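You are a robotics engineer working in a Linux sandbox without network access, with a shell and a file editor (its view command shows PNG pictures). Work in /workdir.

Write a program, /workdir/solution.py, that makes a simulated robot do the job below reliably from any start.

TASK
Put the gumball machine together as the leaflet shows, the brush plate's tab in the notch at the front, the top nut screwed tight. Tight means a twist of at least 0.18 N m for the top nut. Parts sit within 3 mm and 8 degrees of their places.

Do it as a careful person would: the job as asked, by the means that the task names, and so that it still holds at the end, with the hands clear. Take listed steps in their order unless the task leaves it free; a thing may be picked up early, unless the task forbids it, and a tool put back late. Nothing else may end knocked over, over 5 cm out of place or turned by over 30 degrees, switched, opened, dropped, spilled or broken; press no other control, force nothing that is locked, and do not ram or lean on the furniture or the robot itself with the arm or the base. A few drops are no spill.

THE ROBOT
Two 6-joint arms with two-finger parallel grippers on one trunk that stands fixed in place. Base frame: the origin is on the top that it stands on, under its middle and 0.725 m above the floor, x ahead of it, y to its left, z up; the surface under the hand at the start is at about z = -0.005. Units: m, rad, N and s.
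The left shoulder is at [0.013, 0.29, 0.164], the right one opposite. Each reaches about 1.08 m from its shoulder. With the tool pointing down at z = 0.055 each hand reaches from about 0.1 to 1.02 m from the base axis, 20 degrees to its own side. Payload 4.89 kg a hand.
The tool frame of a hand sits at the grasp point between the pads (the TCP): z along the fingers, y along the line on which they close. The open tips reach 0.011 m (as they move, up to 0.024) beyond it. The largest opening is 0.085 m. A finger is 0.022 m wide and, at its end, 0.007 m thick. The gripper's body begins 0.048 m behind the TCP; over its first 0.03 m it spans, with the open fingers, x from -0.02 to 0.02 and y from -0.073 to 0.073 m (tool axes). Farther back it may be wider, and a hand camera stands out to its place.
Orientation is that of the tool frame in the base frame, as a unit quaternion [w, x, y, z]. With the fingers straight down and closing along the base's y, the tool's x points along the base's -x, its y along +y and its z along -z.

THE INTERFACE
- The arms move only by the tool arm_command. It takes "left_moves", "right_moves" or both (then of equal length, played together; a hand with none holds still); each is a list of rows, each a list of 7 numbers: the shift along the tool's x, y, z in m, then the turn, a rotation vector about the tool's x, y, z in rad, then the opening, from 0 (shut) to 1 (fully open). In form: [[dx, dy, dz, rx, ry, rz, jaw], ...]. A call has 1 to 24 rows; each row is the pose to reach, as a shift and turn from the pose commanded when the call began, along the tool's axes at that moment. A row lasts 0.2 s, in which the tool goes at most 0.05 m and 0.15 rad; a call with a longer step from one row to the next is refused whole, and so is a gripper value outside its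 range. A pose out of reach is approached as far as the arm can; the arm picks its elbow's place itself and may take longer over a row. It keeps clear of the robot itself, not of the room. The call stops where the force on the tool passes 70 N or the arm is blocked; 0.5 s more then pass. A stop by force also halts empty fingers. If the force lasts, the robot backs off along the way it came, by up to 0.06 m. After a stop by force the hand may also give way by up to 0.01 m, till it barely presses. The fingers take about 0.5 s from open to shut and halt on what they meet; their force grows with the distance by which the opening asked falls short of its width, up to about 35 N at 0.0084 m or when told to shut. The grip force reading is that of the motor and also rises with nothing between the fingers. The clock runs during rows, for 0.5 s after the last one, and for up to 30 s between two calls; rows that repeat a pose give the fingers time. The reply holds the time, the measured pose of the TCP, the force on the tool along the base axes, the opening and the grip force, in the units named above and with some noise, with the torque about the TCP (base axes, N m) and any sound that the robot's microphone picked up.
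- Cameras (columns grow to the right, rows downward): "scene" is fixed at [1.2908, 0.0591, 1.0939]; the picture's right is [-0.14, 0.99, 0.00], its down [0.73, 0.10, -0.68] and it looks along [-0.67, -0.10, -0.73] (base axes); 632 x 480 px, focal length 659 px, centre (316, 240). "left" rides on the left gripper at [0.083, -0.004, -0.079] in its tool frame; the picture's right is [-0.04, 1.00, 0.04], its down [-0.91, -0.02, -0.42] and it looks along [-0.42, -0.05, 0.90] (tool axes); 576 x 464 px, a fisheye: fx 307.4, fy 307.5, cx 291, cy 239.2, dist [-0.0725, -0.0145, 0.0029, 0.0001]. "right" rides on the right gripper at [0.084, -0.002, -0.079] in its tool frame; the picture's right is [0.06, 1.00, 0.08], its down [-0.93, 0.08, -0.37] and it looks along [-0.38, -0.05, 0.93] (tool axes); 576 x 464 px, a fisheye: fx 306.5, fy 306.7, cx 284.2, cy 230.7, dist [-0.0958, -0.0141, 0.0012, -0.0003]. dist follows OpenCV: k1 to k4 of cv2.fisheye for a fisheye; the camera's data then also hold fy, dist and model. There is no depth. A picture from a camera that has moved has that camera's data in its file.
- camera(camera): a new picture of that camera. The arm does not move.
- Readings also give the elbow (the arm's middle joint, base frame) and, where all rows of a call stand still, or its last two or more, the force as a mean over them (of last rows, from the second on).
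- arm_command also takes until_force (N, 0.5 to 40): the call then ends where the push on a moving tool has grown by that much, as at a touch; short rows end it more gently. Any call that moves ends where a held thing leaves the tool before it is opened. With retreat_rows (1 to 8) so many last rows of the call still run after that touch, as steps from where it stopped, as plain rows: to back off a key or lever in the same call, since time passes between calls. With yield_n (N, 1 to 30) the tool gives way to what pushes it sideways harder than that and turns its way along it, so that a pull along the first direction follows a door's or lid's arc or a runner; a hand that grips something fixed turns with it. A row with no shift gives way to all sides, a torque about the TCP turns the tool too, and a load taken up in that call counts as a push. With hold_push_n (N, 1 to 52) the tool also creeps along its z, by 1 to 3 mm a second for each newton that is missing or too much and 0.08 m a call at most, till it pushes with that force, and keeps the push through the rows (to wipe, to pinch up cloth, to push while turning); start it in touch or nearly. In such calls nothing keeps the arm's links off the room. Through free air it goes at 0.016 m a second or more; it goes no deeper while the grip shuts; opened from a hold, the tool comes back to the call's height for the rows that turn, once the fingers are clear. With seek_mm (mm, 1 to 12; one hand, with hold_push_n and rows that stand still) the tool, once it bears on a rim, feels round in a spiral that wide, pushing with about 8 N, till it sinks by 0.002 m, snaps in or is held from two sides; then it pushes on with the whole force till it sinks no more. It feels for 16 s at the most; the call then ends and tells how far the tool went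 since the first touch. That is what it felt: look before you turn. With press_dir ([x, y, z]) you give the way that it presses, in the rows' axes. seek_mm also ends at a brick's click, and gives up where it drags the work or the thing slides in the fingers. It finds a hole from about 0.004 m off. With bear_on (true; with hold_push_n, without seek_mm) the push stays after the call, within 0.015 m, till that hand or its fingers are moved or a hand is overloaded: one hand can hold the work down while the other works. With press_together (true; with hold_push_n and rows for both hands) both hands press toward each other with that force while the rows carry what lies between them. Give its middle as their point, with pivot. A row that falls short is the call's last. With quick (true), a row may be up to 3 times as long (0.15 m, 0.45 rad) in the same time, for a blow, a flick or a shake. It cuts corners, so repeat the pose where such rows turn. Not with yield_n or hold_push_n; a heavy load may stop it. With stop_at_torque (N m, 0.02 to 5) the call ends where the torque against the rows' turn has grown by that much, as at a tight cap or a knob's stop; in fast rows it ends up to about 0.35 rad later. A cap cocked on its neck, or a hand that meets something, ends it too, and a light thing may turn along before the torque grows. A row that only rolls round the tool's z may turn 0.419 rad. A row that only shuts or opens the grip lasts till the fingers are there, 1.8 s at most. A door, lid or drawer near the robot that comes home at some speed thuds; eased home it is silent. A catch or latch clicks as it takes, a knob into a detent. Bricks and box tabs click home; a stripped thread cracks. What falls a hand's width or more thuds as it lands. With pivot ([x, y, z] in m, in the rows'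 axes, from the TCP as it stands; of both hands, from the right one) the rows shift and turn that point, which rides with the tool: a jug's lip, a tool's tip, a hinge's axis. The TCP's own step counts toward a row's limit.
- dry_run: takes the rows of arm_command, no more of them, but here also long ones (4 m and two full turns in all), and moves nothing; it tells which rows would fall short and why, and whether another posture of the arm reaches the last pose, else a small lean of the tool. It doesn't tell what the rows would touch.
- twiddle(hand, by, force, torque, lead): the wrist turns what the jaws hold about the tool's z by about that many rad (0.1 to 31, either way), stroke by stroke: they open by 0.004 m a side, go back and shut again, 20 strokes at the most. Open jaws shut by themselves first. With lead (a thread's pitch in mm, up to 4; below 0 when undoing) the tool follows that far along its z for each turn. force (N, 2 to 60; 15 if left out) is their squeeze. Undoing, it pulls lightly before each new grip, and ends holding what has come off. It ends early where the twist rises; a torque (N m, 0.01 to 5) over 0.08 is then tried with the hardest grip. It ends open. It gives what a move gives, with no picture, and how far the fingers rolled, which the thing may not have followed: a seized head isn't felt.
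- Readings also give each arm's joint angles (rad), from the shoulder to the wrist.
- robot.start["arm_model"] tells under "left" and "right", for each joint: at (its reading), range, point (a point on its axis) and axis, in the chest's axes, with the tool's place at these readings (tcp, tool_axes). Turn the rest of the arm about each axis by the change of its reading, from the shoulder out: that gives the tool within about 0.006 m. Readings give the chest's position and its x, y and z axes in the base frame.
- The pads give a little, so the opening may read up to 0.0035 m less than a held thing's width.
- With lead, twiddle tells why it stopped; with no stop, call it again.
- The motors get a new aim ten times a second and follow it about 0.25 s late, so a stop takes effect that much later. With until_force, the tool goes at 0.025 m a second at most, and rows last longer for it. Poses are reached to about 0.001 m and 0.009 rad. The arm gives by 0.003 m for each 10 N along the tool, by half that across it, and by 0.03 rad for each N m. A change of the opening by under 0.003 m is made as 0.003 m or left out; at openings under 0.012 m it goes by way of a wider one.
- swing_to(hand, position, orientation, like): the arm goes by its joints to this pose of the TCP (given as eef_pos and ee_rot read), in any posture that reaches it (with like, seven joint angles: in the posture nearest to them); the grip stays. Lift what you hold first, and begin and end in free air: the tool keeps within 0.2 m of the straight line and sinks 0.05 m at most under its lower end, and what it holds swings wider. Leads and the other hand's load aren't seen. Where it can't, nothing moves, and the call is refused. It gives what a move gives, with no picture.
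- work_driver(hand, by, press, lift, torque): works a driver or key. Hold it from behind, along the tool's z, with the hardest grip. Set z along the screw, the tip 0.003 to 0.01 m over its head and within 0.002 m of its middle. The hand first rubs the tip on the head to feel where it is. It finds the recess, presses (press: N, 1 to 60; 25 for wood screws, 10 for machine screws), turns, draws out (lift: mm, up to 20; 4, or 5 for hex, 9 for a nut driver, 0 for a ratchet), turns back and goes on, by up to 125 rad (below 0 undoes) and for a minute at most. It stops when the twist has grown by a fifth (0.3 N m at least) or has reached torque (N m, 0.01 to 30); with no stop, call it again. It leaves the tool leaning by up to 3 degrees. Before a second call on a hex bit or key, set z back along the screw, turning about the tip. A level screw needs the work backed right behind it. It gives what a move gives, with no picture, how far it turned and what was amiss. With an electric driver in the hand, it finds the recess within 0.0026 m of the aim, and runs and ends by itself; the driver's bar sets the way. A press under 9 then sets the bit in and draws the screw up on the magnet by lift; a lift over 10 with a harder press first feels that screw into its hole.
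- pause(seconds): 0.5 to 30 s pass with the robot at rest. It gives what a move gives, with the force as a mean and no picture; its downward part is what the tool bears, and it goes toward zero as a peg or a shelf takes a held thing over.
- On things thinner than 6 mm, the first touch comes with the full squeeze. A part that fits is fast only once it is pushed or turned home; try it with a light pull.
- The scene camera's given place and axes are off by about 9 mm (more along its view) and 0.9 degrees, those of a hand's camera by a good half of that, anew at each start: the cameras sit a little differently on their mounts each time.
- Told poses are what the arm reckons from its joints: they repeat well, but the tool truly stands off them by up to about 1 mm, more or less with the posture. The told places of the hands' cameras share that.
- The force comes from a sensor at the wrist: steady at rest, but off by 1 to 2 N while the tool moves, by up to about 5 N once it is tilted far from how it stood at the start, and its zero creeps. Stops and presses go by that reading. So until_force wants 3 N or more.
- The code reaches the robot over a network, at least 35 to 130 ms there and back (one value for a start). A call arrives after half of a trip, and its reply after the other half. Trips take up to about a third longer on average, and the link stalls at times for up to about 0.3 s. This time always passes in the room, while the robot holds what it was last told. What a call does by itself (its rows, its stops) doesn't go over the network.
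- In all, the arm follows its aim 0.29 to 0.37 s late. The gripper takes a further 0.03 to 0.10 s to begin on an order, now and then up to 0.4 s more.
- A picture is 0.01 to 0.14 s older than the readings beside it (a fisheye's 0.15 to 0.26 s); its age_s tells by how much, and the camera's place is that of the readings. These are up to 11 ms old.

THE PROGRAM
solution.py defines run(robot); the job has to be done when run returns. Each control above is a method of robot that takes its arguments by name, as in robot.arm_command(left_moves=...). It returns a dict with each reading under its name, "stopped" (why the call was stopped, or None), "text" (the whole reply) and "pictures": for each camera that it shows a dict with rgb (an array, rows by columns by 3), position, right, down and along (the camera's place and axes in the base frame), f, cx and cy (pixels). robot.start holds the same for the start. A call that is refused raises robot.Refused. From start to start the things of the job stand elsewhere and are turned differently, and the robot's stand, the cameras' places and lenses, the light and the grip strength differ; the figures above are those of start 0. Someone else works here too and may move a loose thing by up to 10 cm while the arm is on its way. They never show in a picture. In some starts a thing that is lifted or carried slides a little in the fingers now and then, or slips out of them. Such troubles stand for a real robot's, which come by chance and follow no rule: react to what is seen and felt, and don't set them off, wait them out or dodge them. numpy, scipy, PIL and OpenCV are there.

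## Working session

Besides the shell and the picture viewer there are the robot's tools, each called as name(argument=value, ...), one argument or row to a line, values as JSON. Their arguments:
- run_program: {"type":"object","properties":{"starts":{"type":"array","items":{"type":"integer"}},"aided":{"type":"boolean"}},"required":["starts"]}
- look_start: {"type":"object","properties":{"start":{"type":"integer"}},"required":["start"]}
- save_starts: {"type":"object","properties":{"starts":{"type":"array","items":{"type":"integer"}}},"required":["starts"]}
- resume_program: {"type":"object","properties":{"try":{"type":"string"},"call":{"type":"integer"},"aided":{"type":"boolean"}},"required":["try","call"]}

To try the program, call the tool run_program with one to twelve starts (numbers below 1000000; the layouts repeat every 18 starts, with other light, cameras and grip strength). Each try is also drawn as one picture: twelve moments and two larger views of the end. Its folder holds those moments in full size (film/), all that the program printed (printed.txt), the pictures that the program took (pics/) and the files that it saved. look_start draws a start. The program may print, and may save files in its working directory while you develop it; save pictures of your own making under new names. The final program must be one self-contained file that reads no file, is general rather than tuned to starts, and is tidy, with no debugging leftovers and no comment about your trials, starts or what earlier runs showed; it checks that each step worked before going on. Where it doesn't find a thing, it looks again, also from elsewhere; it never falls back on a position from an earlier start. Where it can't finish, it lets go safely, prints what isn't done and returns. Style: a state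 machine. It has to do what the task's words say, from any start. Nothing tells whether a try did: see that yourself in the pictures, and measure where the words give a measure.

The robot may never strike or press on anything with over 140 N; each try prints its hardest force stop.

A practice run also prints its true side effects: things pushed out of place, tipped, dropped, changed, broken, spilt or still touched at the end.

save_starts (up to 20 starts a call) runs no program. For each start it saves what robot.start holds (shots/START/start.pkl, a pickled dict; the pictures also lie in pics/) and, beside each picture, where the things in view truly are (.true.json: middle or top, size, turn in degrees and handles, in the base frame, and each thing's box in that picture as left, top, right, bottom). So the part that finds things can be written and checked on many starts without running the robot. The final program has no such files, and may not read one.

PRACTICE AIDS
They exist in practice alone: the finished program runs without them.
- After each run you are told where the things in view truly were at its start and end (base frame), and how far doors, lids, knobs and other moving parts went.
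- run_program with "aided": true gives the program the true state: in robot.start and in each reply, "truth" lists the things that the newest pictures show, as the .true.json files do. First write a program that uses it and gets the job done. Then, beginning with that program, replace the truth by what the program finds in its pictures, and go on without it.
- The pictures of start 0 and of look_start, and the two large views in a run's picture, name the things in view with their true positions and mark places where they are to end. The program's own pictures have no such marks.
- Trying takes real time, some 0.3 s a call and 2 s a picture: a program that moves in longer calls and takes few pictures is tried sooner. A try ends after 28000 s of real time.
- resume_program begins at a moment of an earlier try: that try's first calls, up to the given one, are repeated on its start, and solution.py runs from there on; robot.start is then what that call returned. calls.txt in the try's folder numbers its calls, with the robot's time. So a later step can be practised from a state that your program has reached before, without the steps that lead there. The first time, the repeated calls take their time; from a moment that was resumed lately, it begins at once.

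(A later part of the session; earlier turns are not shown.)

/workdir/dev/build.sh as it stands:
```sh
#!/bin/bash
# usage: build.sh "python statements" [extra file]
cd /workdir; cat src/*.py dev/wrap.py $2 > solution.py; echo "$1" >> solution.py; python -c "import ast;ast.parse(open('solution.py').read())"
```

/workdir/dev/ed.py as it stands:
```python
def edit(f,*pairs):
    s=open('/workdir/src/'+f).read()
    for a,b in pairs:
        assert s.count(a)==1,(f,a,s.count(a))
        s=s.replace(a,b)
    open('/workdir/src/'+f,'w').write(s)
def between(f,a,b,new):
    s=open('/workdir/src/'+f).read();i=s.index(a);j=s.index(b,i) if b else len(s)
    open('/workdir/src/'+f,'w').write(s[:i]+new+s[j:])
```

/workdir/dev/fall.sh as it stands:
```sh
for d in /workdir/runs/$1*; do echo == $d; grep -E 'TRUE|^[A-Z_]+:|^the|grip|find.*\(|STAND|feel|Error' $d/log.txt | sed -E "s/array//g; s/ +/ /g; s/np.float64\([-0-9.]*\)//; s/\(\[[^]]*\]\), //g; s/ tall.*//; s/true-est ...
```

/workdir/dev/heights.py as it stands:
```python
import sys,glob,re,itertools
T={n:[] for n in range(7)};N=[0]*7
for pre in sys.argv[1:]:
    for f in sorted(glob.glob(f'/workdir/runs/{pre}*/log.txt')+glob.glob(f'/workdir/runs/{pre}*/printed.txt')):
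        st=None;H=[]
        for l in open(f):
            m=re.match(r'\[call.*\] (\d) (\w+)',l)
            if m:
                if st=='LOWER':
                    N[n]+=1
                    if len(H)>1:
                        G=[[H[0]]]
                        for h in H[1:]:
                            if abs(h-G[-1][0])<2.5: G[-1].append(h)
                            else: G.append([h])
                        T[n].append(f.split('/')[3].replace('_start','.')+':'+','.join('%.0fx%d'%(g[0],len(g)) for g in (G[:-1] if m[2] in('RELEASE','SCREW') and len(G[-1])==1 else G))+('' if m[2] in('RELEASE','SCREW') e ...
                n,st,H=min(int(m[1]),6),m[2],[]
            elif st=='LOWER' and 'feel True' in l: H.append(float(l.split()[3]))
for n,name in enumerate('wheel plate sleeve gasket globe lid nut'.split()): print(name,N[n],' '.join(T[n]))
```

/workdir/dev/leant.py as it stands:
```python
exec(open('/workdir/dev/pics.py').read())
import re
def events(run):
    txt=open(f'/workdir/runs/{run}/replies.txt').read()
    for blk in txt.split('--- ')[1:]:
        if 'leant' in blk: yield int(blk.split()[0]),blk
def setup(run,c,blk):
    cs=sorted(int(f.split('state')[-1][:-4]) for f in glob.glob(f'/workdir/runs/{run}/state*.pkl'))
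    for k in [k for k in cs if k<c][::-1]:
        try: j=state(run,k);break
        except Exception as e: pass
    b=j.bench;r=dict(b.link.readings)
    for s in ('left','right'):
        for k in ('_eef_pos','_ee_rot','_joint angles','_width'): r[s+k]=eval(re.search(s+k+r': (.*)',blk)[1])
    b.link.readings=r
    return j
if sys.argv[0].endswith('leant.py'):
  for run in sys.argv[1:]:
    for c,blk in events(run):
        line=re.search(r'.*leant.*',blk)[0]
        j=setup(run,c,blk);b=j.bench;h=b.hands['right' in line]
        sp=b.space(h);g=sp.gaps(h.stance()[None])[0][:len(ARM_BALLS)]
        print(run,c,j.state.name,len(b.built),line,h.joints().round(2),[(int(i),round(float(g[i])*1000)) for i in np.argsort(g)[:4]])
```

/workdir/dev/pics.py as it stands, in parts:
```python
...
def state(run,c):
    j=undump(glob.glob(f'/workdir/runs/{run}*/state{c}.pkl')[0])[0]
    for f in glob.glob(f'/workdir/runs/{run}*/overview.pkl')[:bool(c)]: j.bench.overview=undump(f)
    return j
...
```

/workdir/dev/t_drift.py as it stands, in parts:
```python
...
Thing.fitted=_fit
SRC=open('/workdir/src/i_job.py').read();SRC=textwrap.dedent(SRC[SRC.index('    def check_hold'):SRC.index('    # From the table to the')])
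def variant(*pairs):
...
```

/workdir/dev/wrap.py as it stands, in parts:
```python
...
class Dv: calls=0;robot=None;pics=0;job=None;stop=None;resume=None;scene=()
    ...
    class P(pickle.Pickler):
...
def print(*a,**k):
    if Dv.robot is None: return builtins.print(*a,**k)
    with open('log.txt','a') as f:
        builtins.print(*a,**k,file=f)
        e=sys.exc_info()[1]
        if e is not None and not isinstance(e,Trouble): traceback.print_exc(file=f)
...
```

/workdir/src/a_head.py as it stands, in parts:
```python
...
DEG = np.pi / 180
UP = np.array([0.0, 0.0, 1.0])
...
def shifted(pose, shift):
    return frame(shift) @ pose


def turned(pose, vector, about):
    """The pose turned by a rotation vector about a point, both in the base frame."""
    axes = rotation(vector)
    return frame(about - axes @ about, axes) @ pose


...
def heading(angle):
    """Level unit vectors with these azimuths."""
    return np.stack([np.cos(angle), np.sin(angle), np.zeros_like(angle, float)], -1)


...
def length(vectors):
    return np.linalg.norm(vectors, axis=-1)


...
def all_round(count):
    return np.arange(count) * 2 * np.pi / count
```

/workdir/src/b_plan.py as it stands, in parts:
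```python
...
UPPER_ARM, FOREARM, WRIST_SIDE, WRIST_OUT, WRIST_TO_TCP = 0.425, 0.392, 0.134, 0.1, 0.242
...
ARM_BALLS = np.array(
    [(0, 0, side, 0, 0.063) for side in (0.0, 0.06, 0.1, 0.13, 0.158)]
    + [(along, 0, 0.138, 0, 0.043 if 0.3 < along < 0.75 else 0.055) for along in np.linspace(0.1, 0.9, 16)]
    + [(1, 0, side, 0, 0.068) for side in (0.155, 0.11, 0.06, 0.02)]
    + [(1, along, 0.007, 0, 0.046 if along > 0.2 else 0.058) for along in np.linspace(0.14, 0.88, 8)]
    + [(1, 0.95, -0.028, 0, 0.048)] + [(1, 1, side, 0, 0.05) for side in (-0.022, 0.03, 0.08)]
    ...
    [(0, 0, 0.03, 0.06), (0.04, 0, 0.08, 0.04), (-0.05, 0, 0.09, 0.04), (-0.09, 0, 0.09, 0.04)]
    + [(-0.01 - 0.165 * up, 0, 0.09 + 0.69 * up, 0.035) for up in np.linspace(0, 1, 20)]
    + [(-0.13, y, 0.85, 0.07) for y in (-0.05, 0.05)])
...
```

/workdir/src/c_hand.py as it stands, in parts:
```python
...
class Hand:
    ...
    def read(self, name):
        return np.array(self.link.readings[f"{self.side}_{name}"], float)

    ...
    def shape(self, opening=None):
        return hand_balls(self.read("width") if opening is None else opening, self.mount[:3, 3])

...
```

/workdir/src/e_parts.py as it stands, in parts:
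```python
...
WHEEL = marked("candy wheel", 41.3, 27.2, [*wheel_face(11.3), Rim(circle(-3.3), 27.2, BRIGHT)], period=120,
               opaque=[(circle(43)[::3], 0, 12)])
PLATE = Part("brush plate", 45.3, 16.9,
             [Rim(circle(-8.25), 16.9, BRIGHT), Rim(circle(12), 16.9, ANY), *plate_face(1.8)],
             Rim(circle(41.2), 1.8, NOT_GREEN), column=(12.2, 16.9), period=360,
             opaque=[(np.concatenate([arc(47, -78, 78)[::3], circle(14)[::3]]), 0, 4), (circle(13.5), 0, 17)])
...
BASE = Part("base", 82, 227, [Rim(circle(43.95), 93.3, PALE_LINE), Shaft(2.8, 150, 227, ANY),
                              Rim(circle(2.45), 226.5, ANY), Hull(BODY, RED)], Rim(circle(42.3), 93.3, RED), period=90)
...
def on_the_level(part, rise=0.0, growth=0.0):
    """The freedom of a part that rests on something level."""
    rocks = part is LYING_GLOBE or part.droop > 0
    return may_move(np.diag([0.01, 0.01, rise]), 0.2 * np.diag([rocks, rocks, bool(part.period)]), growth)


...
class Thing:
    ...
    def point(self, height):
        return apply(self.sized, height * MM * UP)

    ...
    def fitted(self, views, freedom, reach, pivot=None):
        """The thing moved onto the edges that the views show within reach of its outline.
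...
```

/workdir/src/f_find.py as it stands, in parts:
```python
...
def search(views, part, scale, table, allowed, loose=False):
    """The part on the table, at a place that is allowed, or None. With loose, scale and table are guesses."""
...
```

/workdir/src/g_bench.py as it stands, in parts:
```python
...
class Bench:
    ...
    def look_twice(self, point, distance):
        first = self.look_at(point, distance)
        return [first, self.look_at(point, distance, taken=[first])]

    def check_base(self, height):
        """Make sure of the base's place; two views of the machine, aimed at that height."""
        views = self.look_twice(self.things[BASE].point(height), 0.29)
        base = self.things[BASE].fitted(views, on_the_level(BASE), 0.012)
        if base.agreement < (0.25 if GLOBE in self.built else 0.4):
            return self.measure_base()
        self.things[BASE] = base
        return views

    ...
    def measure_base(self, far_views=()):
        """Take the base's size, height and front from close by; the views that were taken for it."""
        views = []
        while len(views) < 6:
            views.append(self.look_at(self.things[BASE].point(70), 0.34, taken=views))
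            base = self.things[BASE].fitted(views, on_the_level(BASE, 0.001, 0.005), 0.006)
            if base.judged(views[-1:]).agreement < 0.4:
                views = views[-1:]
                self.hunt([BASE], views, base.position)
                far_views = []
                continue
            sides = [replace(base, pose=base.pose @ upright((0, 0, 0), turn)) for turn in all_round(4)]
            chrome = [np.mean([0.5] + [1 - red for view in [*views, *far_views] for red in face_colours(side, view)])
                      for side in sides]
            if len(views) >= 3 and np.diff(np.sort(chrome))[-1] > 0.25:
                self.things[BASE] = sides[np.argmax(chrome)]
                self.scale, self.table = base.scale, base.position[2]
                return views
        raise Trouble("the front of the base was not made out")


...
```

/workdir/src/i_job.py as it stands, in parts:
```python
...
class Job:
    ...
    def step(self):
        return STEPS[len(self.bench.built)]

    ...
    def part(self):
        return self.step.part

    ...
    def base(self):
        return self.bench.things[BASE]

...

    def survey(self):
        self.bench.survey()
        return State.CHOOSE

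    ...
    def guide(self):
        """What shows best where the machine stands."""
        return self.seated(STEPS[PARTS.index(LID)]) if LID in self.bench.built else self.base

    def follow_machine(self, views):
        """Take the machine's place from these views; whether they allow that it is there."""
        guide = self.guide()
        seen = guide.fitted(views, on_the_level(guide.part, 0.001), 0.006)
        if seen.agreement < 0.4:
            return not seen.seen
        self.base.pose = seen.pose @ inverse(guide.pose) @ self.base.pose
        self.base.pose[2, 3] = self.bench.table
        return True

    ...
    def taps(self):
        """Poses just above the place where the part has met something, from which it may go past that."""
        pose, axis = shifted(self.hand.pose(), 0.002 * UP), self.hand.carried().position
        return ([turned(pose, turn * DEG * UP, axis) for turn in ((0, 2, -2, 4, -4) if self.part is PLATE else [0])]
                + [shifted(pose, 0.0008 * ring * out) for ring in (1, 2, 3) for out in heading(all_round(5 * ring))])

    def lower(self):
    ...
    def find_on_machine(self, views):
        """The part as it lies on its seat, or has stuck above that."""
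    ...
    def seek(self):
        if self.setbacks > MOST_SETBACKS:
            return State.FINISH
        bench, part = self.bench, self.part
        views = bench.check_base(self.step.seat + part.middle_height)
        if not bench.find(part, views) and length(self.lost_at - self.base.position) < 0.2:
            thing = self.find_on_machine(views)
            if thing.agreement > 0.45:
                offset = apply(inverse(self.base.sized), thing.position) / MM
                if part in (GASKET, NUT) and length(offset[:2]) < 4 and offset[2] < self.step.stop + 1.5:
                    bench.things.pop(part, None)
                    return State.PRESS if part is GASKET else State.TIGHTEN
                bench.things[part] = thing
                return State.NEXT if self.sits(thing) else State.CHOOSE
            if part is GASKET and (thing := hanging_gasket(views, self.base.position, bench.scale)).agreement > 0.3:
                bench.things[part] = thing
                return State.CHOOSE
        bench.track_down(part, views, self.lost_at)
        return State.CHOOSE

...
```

View /tmp/v.png

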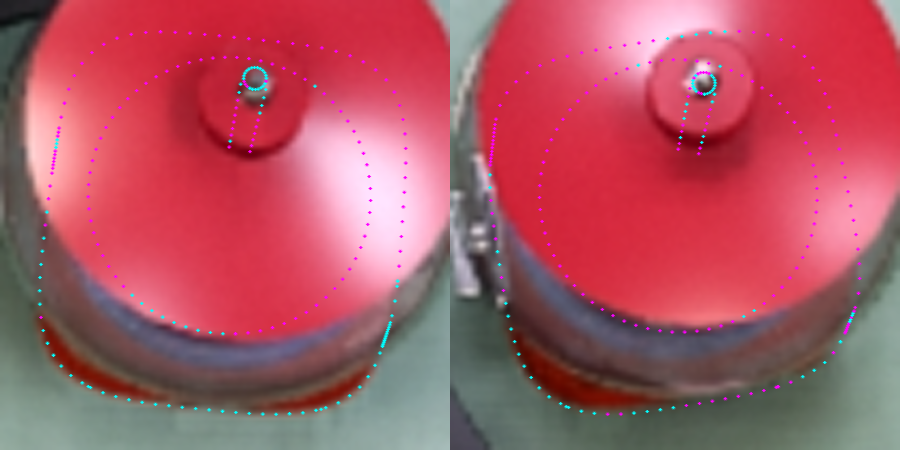

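```bash
cd /workdir && cat > /tmp/e.py <<'E'
exec(open('/workdir/dev/ed.py').read())
edit('b_plan.py',("0.09 + 0.69 * up, 0.035) for up in np.linspace(0, 1, 20)]","0.09 + 0.69 * up, 0.023) for up in np.linspace(0, 1, 28)]"))
between('g_bench.py','    def check_base(self','    def survey(self','')
edit('g_bench.py',('''        """Take the base's size, height and front from close by; the views that were taken for it."""
        views = []
''','''        """Take the base's place and front from close by, the first time its size and height too; the views for it."""
        views, freedom = [], on_the_level(BASE) if self.overview else on_the_level(BASE, 0.001, 0.005)
'''),("fitted(views, on_the_level(BASE, 0.001, 0.005), 0.006)","fitted(views, freedom, 0.006)"))
edit('i_job.py',("    def follow_machine(self, views):","    def follow_machine(self, views, reach=0.006):"),("on_the_level(guide.part, 0.001), 0.006)","on_the_level(guide.part, 0.001), reach)"),
("        views = bench.check_base(self.step.seat + part.middle_height)\n","""        views = bench.look_twice(self.base.point(self.step.seat + part.middle_height), 0.29)
        if not self.follow_machine(views, 0.012) and self.find_on_machine(views).agreement < 0.45:
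            views = bench.measure_base()
"""),
('''        return ([turned(pose, turn * DEG * UP, axis) for turn in ((0, 2, -2, 4, -4) if self.part is PLATE else [0])]
                + [shifted(pose, 0.0008 * ring * out) for ring in (1, 2, 3) for out in heading(all_round(5 * ring))])
''','''        pitch = 0.0005 if self.part is WHEEL else 0.0008
        return ([turned(pose, turn * DEG * UP, axis) for turn in ((0, 2, -2, 4, -4) if self.part is PLATE else [0])]
                + [shifted(pose, pitch * ring * out) for ring in (1, 2, 3) for out in heading(all_round(5 * ring))])
'''))
E
python /tmp/e.py; grep -n "check_base" src/*.py; awk 'length>120' src/*.py; dev/build.sh ""
```

```text
(no output)
```

run_program(
  starts=[620,612,613,615,621,638],
  aided=true,
)

```text
start 620: the program ran to its end; ended at 1507 s after 585 calls; force stops 0; side effects: none; picture: runs/076_start620/film.png
truly, at the start (base frame, m): candy wheel middle [0.16, 0.651, 0.004], turned -121.0 degrees; brush plate middle [0.198, 0.315, -0.001], turned -176.0 degrees; rod sleeve middle [0.257, 0.852, 0.031], turned -130.0 degrees; gasket middle [0.159, 0.846, -0.006], turned -106.0 degrees; globe middle [0.158, 0.148, 0.049], turned -172.0 degrees; gumball machine lid middle [0.34, 0.686, 0.006], turned 154.0 degrees; top nut middle [0.342, 0.241, 0.002], turned 68.0 degrees; thumb nut middle [0.404, -0.049, 0.004], turned 157.0 degrees; thumb nut middle [0.415, -0.099, 0.004], turned -180.0 degrees; scrap tray middle [0.241, -0.058, 0.004], turned -83.0 degrees; thumb nut middle [0.406, -0.164, 0.004], turned 179.0 degrees; leaflet middle [0.593, -0.246, 0.122], turned -91.0 degrees; leaflet middle [0.568, 0.791, 0.122], turned -104.0 degrees
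truly, at the end (base frame, m): candy wheel middle [0.268, 0.483, 0.077], turned -114.0 degrees; brush plate middle [0.252, 0.489, 0.083], turned -113.0 degrees; rod sleeve middle [0.267, 0.483, 0.133], turned 176.0 degrees; gasket middle [0.268, 0.483, 0.067], turned -105.0 degrees; globe middle [0.268, 0.483, 0.129], turned -85.0 degrees; gumball machine lid middle [0.268, 0.483, 0.198], turned 137.0 degrees; top nut middle [0.267, 0.483, 0.226], turned -6.0 degrees; scrap tray middle [0.241, -0.058, 0.004], turned -83.0 degrees; gumball machine base middle [0.261, 0.485, 0.107], turned -114.0 degrees

start 612: the program ran to its end; ended at 1013 s after 494 calls; force stops 0; side effects: none; picture: runs/076_start612/film.png
truly, at the start (base frame, m): candy wheel middle [0.52, -0.192, 0.009], turned 179.0 degrees; brush plate middle [0.373, 0.004, 0.003], turned 74.0 degrees; rod sleeve middle [0.24, -0.238, 0.036], turned -81.0 degrees; gasket middle [0.639, -0.306, -0.001], turned -49.0 degrees; globe middle [0.166, 0.175, 0.053], turned -151.0 degrees; gumball machine lid middle [0.489, -0.347, 0.011], turned -23.0 degrees; top nut middle [0.21, -0.124, 0.007], turned 105.0 degrees; leaflet middle [0.356, -0.508, 0.123], turned 146.0 degrees; gumball machine base middle [0.324, -0.137, 0.111], turned -175.0 degrees
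truly, at the end (base frame, m): candy wheel middle [0.326, -0.143, 0.081], turned -179.0 degrees; brush plate middle [0.324, -0.127, 0.087], turned -172.0 degrees; rod sleeve middle [0.326, -0.143, 0.136], turned -72.0 degrees; gasket middle [0.326, -0.144, 0.071], turned -46.0 degrees; globe middle [0.325, -0.143, 0.133], turned 168.0 degrees; gumball machine lid middle [0.325, -0.143, 0.201], turned 7.0 degrees; top nut middle [0.326, -0.143, 0.228], turned 78.0 degrees

start 613: the program ran to its end; ended at 1208 s after 506 calls; force stops 0; side effects: none; picture: runs/076_start613/film.png
truly, at the start (base frame, m): candy wheel middle [0.226, -0.279, 0.009], turned 146.0 degrees; brush plate middle [0.273, -0.051, 0.004], turned 157.0 degrees; rod sleeve middle [0.496, -0.221, 0.037], turned 144.0 degrees; gasket middle [0.762, -0.349, -0.001], turned 98.0 degrees; globe middle [0.175, 0.133, 0.056], turned 65.0 degrees; gumball machine lid middle [0.462, -0.427, 0.011], turned 150.0 degrees; top nut middle [0.147, -0.052, 0.007], turned 162.0 degrees; leaflet middle [0.338, -0.6, 0.118], turned 130.0 degrees; gumball machine base middle [0.345, -0.166, 0.116], turned 121.0 degrees
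truly, at the end (base frame, m): candy wheel middle [0.339, -0.17, 0.085], turned 1.0 degrees; brush plate middle [0.354, -0.161, 0.091], turned 121.0 degrees; rod sleeve middle [0.34, -0.17, 0.143], turned 158.0 degrees; gasket middle [0.341, -0.17, 0.074], turned 111.0 degrees; globe middle [0.339, -0.17, 0.139], turned 0.0 degrees; gumball machine lid middle [0.34, -0.17, 0.21], turned -174.0 degrees; top nut middle [0.339, -0.169, 0.239], turned 153.0 degrees

start 615: the program ran to its end; ended at 903 s after 368 calls; force stops 0; side effects: none; picture: runs/076_start615/film.png
truly, at the start (base frame, m): candy wheel middle [0.448, -0.024, 0.009], turned 105.0 degrees; brush plate middle [0.268, -0.093, 0.004], turned 116.0 degrees; rod sleeve middle [0.361, -0.319, 0.036], turned 82.0 degrees; gasket middle [0.667, -0.366, -0.001], turned -10.0 degrees; globe middle [0.151, 0.087, 0.054], turned 31.0 degrees; gumball machine lid middle [0.563, -0.269, 0.011], turned 130.0 degrees; top nut middle [0.141, -0.203, 0.007], turned -49.0 degrees; leaflet middle [0.329, -0.608, 0.121], turned 141.0 degrees; gumball machine base middle [0.366, -0.188, 0.112], turned 162.0 degrees
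truly, at the end (base frame, m): candy wheel middle [0.364, -0.195, 0.082], turned 42.0 degrees; brush plate middle [0.368, -0.179, 0.088], turned 162.0 degrees; rod sleeve middle [0.364, -0.195, 0.138], turned 110.0 degrees; gasket middle [0.365, -0.194, 0.072], turned 14.0 degrees; globe middle [0.364, -0.195, 0.135], turned -21.0 degrees; gumball machine lid middle [0.364, -0.195, 0.203], turned 143.0 degrees; top nut middle [0.364, -0.194, 0.232], turned -110.0 degrees; thumb nut middle [-0.125, 0.081, 0.009], turned 47.0 degrees

start 621: the program ran to its end; ended at 852 s after 348 calls; force stops 0; side effects: none; picture: runs/076_start621/film.png
truly, at the start (base frame, m): candy wheel middle [0.321, -0.019, 0.006], turned -38.0 degrees; brush plate middle [0.539, -0.08, 0.0], turned 128.0 degrees; rod sleeve middle [0.531, -0.503, 0.035], turned 107.0 degrees; gasket middle [0.701, -0.483, -0.005], turned 106.0 degrees; globe middle [0.203, 0.046, 0.054], turned 154.0 degrees; gumball machine lid middle [0.552, -0.335, 0.008], turned -60.0 degrees; top nut middle [0.26, -0.27, 0.004], turned 37.0 degrees; leaflet middle [0.394, -0.552, 0.118], turned 133.0 degrees; gumball machine base middle [0.408, -0.214, 0.115], turned 140.0 degrees
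truly, at the end (base frame, m): candy wheel middle [0.404, -0.219, 0.083], turned -99.0 degrees; brush plate middle [0.414, -0.207, 0.089], turned 139.0 degrees; rod sleeve middle [0.404, -0.22, 0.142], turned 144.0 degrees; gasket middle [0.404, -0.22, 0.072], turned 136.0 degrees; globe middle [0.403, -0.219, 0.139], turned 109.0 degrees; gumball machine lid middle [0.403, -0.22, 0.211], turned -45.0 degrees; top nut middle [0.404, -0.219, 0.241], turned -42.0 degrees; scrap tray middle [0.071, 0.189, 0.004], turned 122.0 degrees

start 638: the program ran to its end; ended at 898 s after 357 calls; force stops 0; side effects: none; picture: runs/076_start638/film.png
truly, at the start (base frame, m): candy wheel middle [0.16, 0.651, 0.004], turned -121.0 degrees; brush plate middle [0.198, 0.315, -0.001], turned -176.0 degrees; rod sleeve middle [0.257, 0.852, 0.031], turned -130.0 degrees; gasket middle [0.159, 0.846, -0.006], turned -106.0 degrees; globe middle [0.158, 0.148, 0.049], turned -172.0 degrees; gumball machine lid middle [0.341, 0.686, 0.006], turned 154.0 degrees; top nut middle [0.342, 0.241, 0.002], turned 67.0 degrees; thumb nut middle [0.404, -0.049, 0.004], turned 157.0 degrees; thumb nut middle [0.415, -0.099, 0.004], turned -180.0 degrees; thumb nut middle [0.406, -0.164, 0.004], turned 179.0 degrees; leaflet middle [0.593, -0.246, 0.122], turned -91.0 degrees; scrap tray middle [0.241, -0.058, 0.004], turned -83.0 degrees; clamp plate middle [0.404, -0.273, -0.002], turned -91.0 degrees
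truly, at the end (base frame, m): candy wheel middle [0.267, 0.478, 0.077], turned -113.0 degrees; brush plate middle [0.252, 0.484, 0.083], turned -113.0 degrees; rod sleeve middle [0.266, 0.479, 0.133], turned -135.0 degrees; gasket middle [0.266, 0.478, 0.067], turned -116.0 degrees; globe middle [0.267, 0.479, 0.129], turned -84.0 degrees; gumball machine lid middle [0.267, 0.478, 0.198], turned 138.0 degrees; top nut middle [0.266, 0.478, 0.226], turned -51.0 degrees; gumball machine base middle [0.26, 0.48, 0.107], turned -113.0 degrees
```

```bash
cd /workdir && for d in runs/076*; do echo $d; grep -E "^[A-Za-z]" $d/log.txt | cut -c1-150; grep leant $d/replies.txt; done; python dev/heights.py 076
```

```text
runs/076_start612
CARRY: the gasket slipped out of the fingers
the gumball machine is put together
runs/076_start613
CARRY: the globe slipped out of the fingers
GRASP: the top nut slipped out of the fingers
the top nut is not where it was
the gumball machine is put together
runs/076_start615
APPROACH: no free way for the left arm
the gumball machine is put together
runs/076_start620
CARRY: the brush plate slipped out of the fingers
SEEK: not found: brush plate
the top nut is not where it was
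GRASP: the fingers did not close on the top nut
the gumball machine is put together
the left upper arm leant on something, up to 30 N
the left upper arm leant on something, up to 17 N
the left upper arm leant on something, up to 32 N
the left upper arm leant on something, up to 30 N
runs/076_start621
the gumball machine is put together
runs/076_start638
the gumball machine is put together
the left upper arm leant on something, up to 35 N
the left upper arm leant on something, up to 10 N
wheel 6 076.612:201x12 076.613:204x11 076.620:203x4 076.621:202x2
plate 6 
sleeve 6 
gasket 6 
globe 6 
lid 6 
nut 6 076.612:225x29 076.613:226x2 076.638:226x1
```

```bash
cd /workdir && cat > dev/t_mast.py <<'E'
exec(open('/workdir/dev/leant.py').read())
j=state('076_start638',0);arm=j.bench.hands[0].arm;shape=j.bench.hands[0].shape()
AX=np.array([(-0.01 - 0.165 * up, 0, 0.09 + 0.69 * up) for up in np.linspace(0, 1, 300)])
def rel(J):
    sw=-J[0];ahead=heading(sw);ip=lambda a:np.sin(a)*ahead+np.cos(a)*UP
    A=np.array([ip(J[1]),ip(J[1]+np.pi/2),-heading(sw+np.pi/2)]);P=(AX-arm.shoulder)@A.T
    C=np.array([(UPPER_ARM*b[0],0,b[2]) for b in ARM_BALLS[:25]]);G=length(P[:,None]-C)-ARM_BALLS[:25,4]
    i,k=np.unravel_index(G.argmin(),G.shape);return G[i,k]*1e3,k,((P[i]-(UPPER_ARM,0,0))*1e3).round(),AX[i,2].round(2)
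for run in ('076_start620','076_start638','044_start152','041_start80','074_start620','064_start404'):
    txt=open(f'/workdir/runs/{run}/replies.txt').read();prev=None;last=None
    for blk in txt.split('--- ')[1:]:
        m=re.search(r'left_joint angles: (.*)',blk)
        if not m: continue
        J=np.array(eval(m[1]));r=rel(J);le=re.search(r'up to \d+ N',blk)
        if le:
            path=min((rel(x) for x in np.linspace(prev,J,30)),key=lambda r:r[0])
            print(run,blk.split()[0],le[0],prev[:2],J[:2],'end %.0f'%r[0],r[1:],'path %.0f'%path[0],path[1:],re.search(r'left_force.*',blk)[0])
        elif r[0]<40 and (last is None or abs(last-r[0])>2): print('   free',run,blk.split()[0],J[:2],'%.0f'%r[0],r[1:]);last=r[0]
        prev=J
E
python dev/t_mast.py | sed 's/np.int64//g;s/np.float64//g;s/array//g'
```

```text
   free 076_start620 429 [-0.96  -0.869] 39 ((22), ([ 72., -79., 118.]), (0.42))
076_start620 431 up to 30 N [-0.96  -0.869] [-1.084 -0.756] end 86 ((23), ([  92., -124.,   57.]), (0.45)) path 39 ((22), ([ 72., -79., 118.]), (0.42)) left_force: [-0.1, -0.1, -0.9]
076_start620 433 up to 17 N [-1.084 -0.756] [-0.384 -0.572] end 123 ((21), ([ 43., -75., 325.]), (0.52)) path 81 ((21), ([  76., -124.,  188.]), (0.48)) left_force: [-1.0, 0.5, -0.5]
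   free 076_start620 565 [-0.998 -0.911] 30 ((22), ([ 68., -70., 104.]), (0.41))
   free 076_start620 571 [-0.951 -0.864] 40 ((22), ([ 72., -79., 121.]), (0.43))
076_start620 580 up to 32 N [-0.939 -0.846] [-1.117 -0.869] end 52 ((23), ([ 82., -87.,  49.]), (0.42)) path 44 ((22), ([ 75., -82., 125.]), (0.43)) left_force: [-0.8, -0.1, -0.3]
076_start620 582 up to 30 N [-1.117 -0.869] [-0.347 -0.653] end 120 ((21), ([ 30., -33., 337.]), (0.51)) path 47 ((21), ([ 68., -89., 181.]), (0.45)) left_force: [-0.4, 0.3, -0.2]
076_start638 309 up to 35 N [-0.932 -0.845] [-1.072 -0.738] end 92 ((23), ([  95., -129.,   61.]), (0.46)) path 44 ((22), ([ 74., -82., 128.]), (0.43)) left_force: [-0.3, -0.5, -0.7]
076_start638 311 up to 10 N [-1.072 -0.738] [-0.382 -0.56 ] end 125 ((21), ([ 44., -80., 325.]), (0.52)) path 86 ((21), ([  75., -130.,  191.]), (0.48)) left_force: [-0.5, -0.1, -0.8]
   free 076_start638 340 [-0.972 -0.869] 40 ((22), ([ 73., -79., 113.]), (0.42))
   free 076_start638 342 [-0.951 -0.873] 37 ((22), ([ 71., -76., 122.]), (0.42))
044_start152 303 up to 31 N [-0.955 -0.857] [-1.077 -0.744] end 90 ((23), ([  94., -127.,   60.]), (0.46)) path 42 ((22), ([ 74., -81., 119.]), (0.43)) left_force: [-0.4, -0.4, -0.5]
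044_start152 305 up to 19 N [-1.077 -0.744] [-0.398 -0.564] end 123 ((21), ([ 45., -83., 320.]), (0.52)) path 85 ((21), ([  75., -130.,  187.]), (0.48)) left_force: [-0.5, 0.1, -0.1]
   free 044_start152 312 [-0.96  -0.867] 39 ((22), ([ 73., -78., 117.]), (0.43))
044_start152 329 up to 26 N [-0.953 -0.846] [-1.115 -0.867] end 52 ((23), ([ 82., -88.,  50.]), (0.42)) path 45 ((22), ([ 75., -85., 120.]), (0.43)) left_force: [-0.6, -0.4, -0.1]
044_start152 331 up to 24 N [-1.115 -0.867] [-0.349 -0.651] end 119 ((21), ([ 32., -33., 337.]), (0.51)) path 48 ((21), ([ 68., -90., 181.]), (0.45)) left_force: [-0.6, -0.2, -0.1]
041_start80 300 up to 26 N [-0.944 -0.855] [-1.063 -0.742] end 90 ((23), ([  93., -128.,   66.]), (0.46)) path 42 ((22), ([ 73., -81., 124.]), (0.43)) left_force: [-0.2, -0.4, -0.1]
041_start80 302 up to 22 N [-1.063 -0.742] [-0.389 -0.557] end 125 ((21), ([ 45., -83., 323.]), (0.52)) path 85 ((21), ([  76., -130.,  182.]), (0.48)) left_force: [0.0, 0.4, -0.3]
   free 041_start80 311 [-0.946 -0.862] 40 ((22), ([ 73., -78., 123.]), (0.43))
   free 041_start80 318 [-0.955 -0.871] 38 ((22), ([ 72., -77., 120.]), (0.42))
```

```bash
cd /workdir && ls && ls src bak dev && grep -n "def look_past" -A60 src/i_job.py
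```

```text
bak
dev
pics
runs
shots
solution.py
src
start0
bak:
solution_062.py
solution_073.py
src_041
src_043
src_045
src_046
src_046pre
src_062
src_064
src_070
src_073

dev:
brief.sh
build.sh
cam0.py
dims.py
ed.py
fall.sh
harness.py
heights.py
leant.py
mini.py
mktruth.py
mont.py
off.py
p_fall.py
p_flip.py
p_flip2.py
p_lean.py
p_mast.py
p_over.py
p_watch.py
pics.py
probe_around.py
seg.sh
short.sh
t_all.py
t_drift.py
t_find.py
t_hold.py
t_holds.py
t_insp.py
t_leaf.py
t_mast.py
t_none.py
t_nut.py
t_nut2.py
t_nut3.py
t_plan.py
t_plate2.py
t_press.py
t_relay.py
t_right.py
t_route.py
t_up.py
touch.py
truth.json
unused.py
wrap.py

src:
a_head.py
b_plan.py
c_hand.py
d_view.py
e_parts.py
f_find.py
g_bench.py
h_grips.py
i_job.py
316:    def look_past(self, view, guide):
317-        """Two views of the guide past the held part, with the hand turned as it is for this view."""
318-        bench, hand, above = self.bench, self.hand, self.hand.pose()
319-        shifts = np.concatenate([reach * heading(all_round(18)) for reach in (0.03, 0.06, 0.09, 0.12)])
320-        stances = np.array([hand.arm.stance_of(shifted(above, shift)) for shift in shifts])
321-        room = bench.space(hand).clearance(np.linspace(hand.stance(), stances, 6))
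322-        view = self.past_load(view)
323-        sight = [replace(guide, pose=shifted(guide.pose, -shift)).outline(view)[3] for shift in shifts]
324-        sight = np.where(room.min(0) > min(0.01, room[0, 0] - 0.001), sight, 0)
325-        worth = np.outer(sight, sight) * np.clip(length(shifts - shifts[:, None]), 0.01, 0.15)
326-        views = []
327-        for chosen in np.unravel_index(np.argmax(worth), worth.shape) if worth.any() else ():
328-            hand.follow([hand.stance(), stances[chosen]])
329-            views.append(self.past_load(self.look()))
330-        return views
331-
332-    def guide(self):
333-        """What shows best where the machine stands."""
334-        return self.seated(STEPS[PARTS.index(LID)]) if LID in self.bench.built else self.base
335-
336-    def follow_machine(self, views, reach=0.006):
337-        """Take the machine's place from these views; whether they allow that it is there."""
338-        guide = self.guide()
339-        seen = guide.fitted(views, on_the_level(guide.part, 0.001), reach)
340-        if seen.agreement < 0.4:
341-            return not seen.seen
342-        self.base.pose = seen.pose @ inverse(guide.pose) @ self.base.pose
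343-        self.base.pose[2, 3] = self.bench.table
344-        return True
345-
346-    def sight(self):
347-        """The hand is turned as it will be with the part, so that its camera errs alike on part and machine."""
348-        if not self.hand.load:
349-            self.go_over_rod()
350-        if not self.follow_machine(self.look_past(self.look(), self.guide())):
351-            raise Trouble("the machine is not where it was")
352-        return State.AIM if self.hand.load else State.APPROACH
353-
354-    def aim(self):
355-        guide = self.guide()
356-        guide = guide.fitted([self.past_load(self.check_hold())], on_the_level(guide.part), 0)
357-        if guide.seen and guide.agreement < 0.4:
358-            raise Trouble("the machine is not where it was")
359-        self.rise()
360-        self.hand.move(self.holding_at(OVER_ROD), rest=1)
361-        self.check_hold()
362-        return State.LOWER
363-
364-    def taps(self):
365-        """Poses just above the place where the part has met something, from which it may go past that."""
366-        pose, axis = shifted(self.hand.pose(), 0.002 * UP), self.hand.carried().position
367-        pitch = 0.0005 if self.part is WHEEL else 0.0008
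368-        return ([turned(pose, turn * DEG * UP, axis) for turn in ((0, 2, -2, 4, -4) if self.part is PLATE else [0])]
369-                + [shifted(pose, pitch * ring * out) for ring in (1, 2, 3) for out in heading(all_round(5 * ring))])
370-
371-    def lower(self):
372-        hand, step = self.hand, self.step
373-        while self.height() > step.entry + 9:
374-            if hand.move(self.holding_at(max(self.height() - 100, step.entry + 6)), 0.025, until_force=6):
375-                raise Trouble(f"the {self.part.name} met something above its guide")
376-        self.check_hold()
```

```bash
cd /workdir && cat dev/leant.py && cat dev/build.sh && cat dev/t_mast.py
```

```text
exec(open('/workdir/dev/pics.py').read())
import re
def events(run):
    txt=open(f'/workdir/runs/{run}/replies.txt').read()
    for blk in txt.split('--- ')[1:]:
        if 'leant' in blk: yield int(blk.split()[0]),blk
def setup(run,c,blk):
    cs=sorted(int(f.split('state')[-1][:-4]) for f in glob.glob(f'/workdir/runs/{run}/state*.pkl'))
    for k in [k for k in cs if k<c][::-1]:
        try: j=state(run,k);break
        except Exception as e: pass
    b=j.bench;r=dict(b.link.readings)
    for s in ('left','right'):
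        for k in ('_eef_pos','_ee_rot','_joint angles','_width'): r[s+k]=eval(re.search(s+k+r': (.*)',blk)[1])
    b.link.readings=r
    return j
if sys.argv[0].endswith('leant.py'):
  for run in sys.argv[1:]:
    for c,blk in events(run):
        line=re.search(r'.*leant.*',blk)[0]
        j=setup(run,c,blk);b=j.bench;h=b.hands['right' in line]
        sp=b.space(h);g=sp.gaps(h.stance()[None])[0][:len(ARM_BALLS)]
        print(run,c,j.state.name,len(b.built),line,h.joints().round(2),[(int(i),round(float(g[i])*1000)) for i in np.argsort(g)[:4]])
#!/bin/bash
# usage: build.sh "python statements" [extra file]
cd /workdir; cat src/*.py dev/wrap.py $2 > solution.py; echo "$1" >> solution.py; python -c "import ast;ast.parse(open('solution.py').read())"
exec(open('/workdir/dev/leant.py').read())
j=state('076_start638',0);arm=j.bench.hands[0].arm;shape=j.bench.hands[0].shape()
AX=np.array([(-0.01 - 0.165 * up, 0, 0.09 + 0.69 * up) for up in np.linspace(0, 1, 300)])
def rel(J):
    sw=-J[0];ahead=heading(sw);ip=lambda a:np.sin(a)*ahead+np.cos(a)*UP
    A=np.array([ip(J[1]),ip(J[1]+np.pi/2),-heading(sw+np.pi/2)]);P=(AX-arm.shoulder)@A.T
    C=np.array([(UPPER_ARM*b[0],0,b[2]) for b in ARM_BALLS[:25]]);G=length(P[:,None]-C)-ARM_BALLS[:25,4]
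    i,k=np.unravel_index(G.argmin(),G.shape);return G[i,k]*1e3,k,((P[i]-(UPPER_ARM,0,0))*1e3).round(),AX[i,2].round(2)
for run in ('076_start620','076_start638','044_start152','041_start80','074_start620','064_start404'):
    txt=open(f'/workdir/runs/{run}/replies.txt').read();prev=None;last=None
    for blk in txt.split('--- ')[1:]:
        m=re.search(r'left_joint angles: (.*)',blk)
        if not m: continue
        J=np.array(eval(m[1]));r=rel(J);le=re.search(r'up to \d+ N',blk)
        if le:
            path=min((rel(x) for x in np.linspace(prev,J,30)),key=lambda r:r[0])
            print(run,blk.split()[0],le[0],prev[:2],J[:2],'end %.0f'%r[0],r[1:],'path %.0f'%path[0],path[1:],re.search(r'left_force.*',blk)[0])
        elif r[0]<40 and (last is None or abs(last-r[0])>2): print('   free',run,blk.split()[0],J[:2],'%.0f'%r[0],r[1:]);last=r[0]
        prev=J
```

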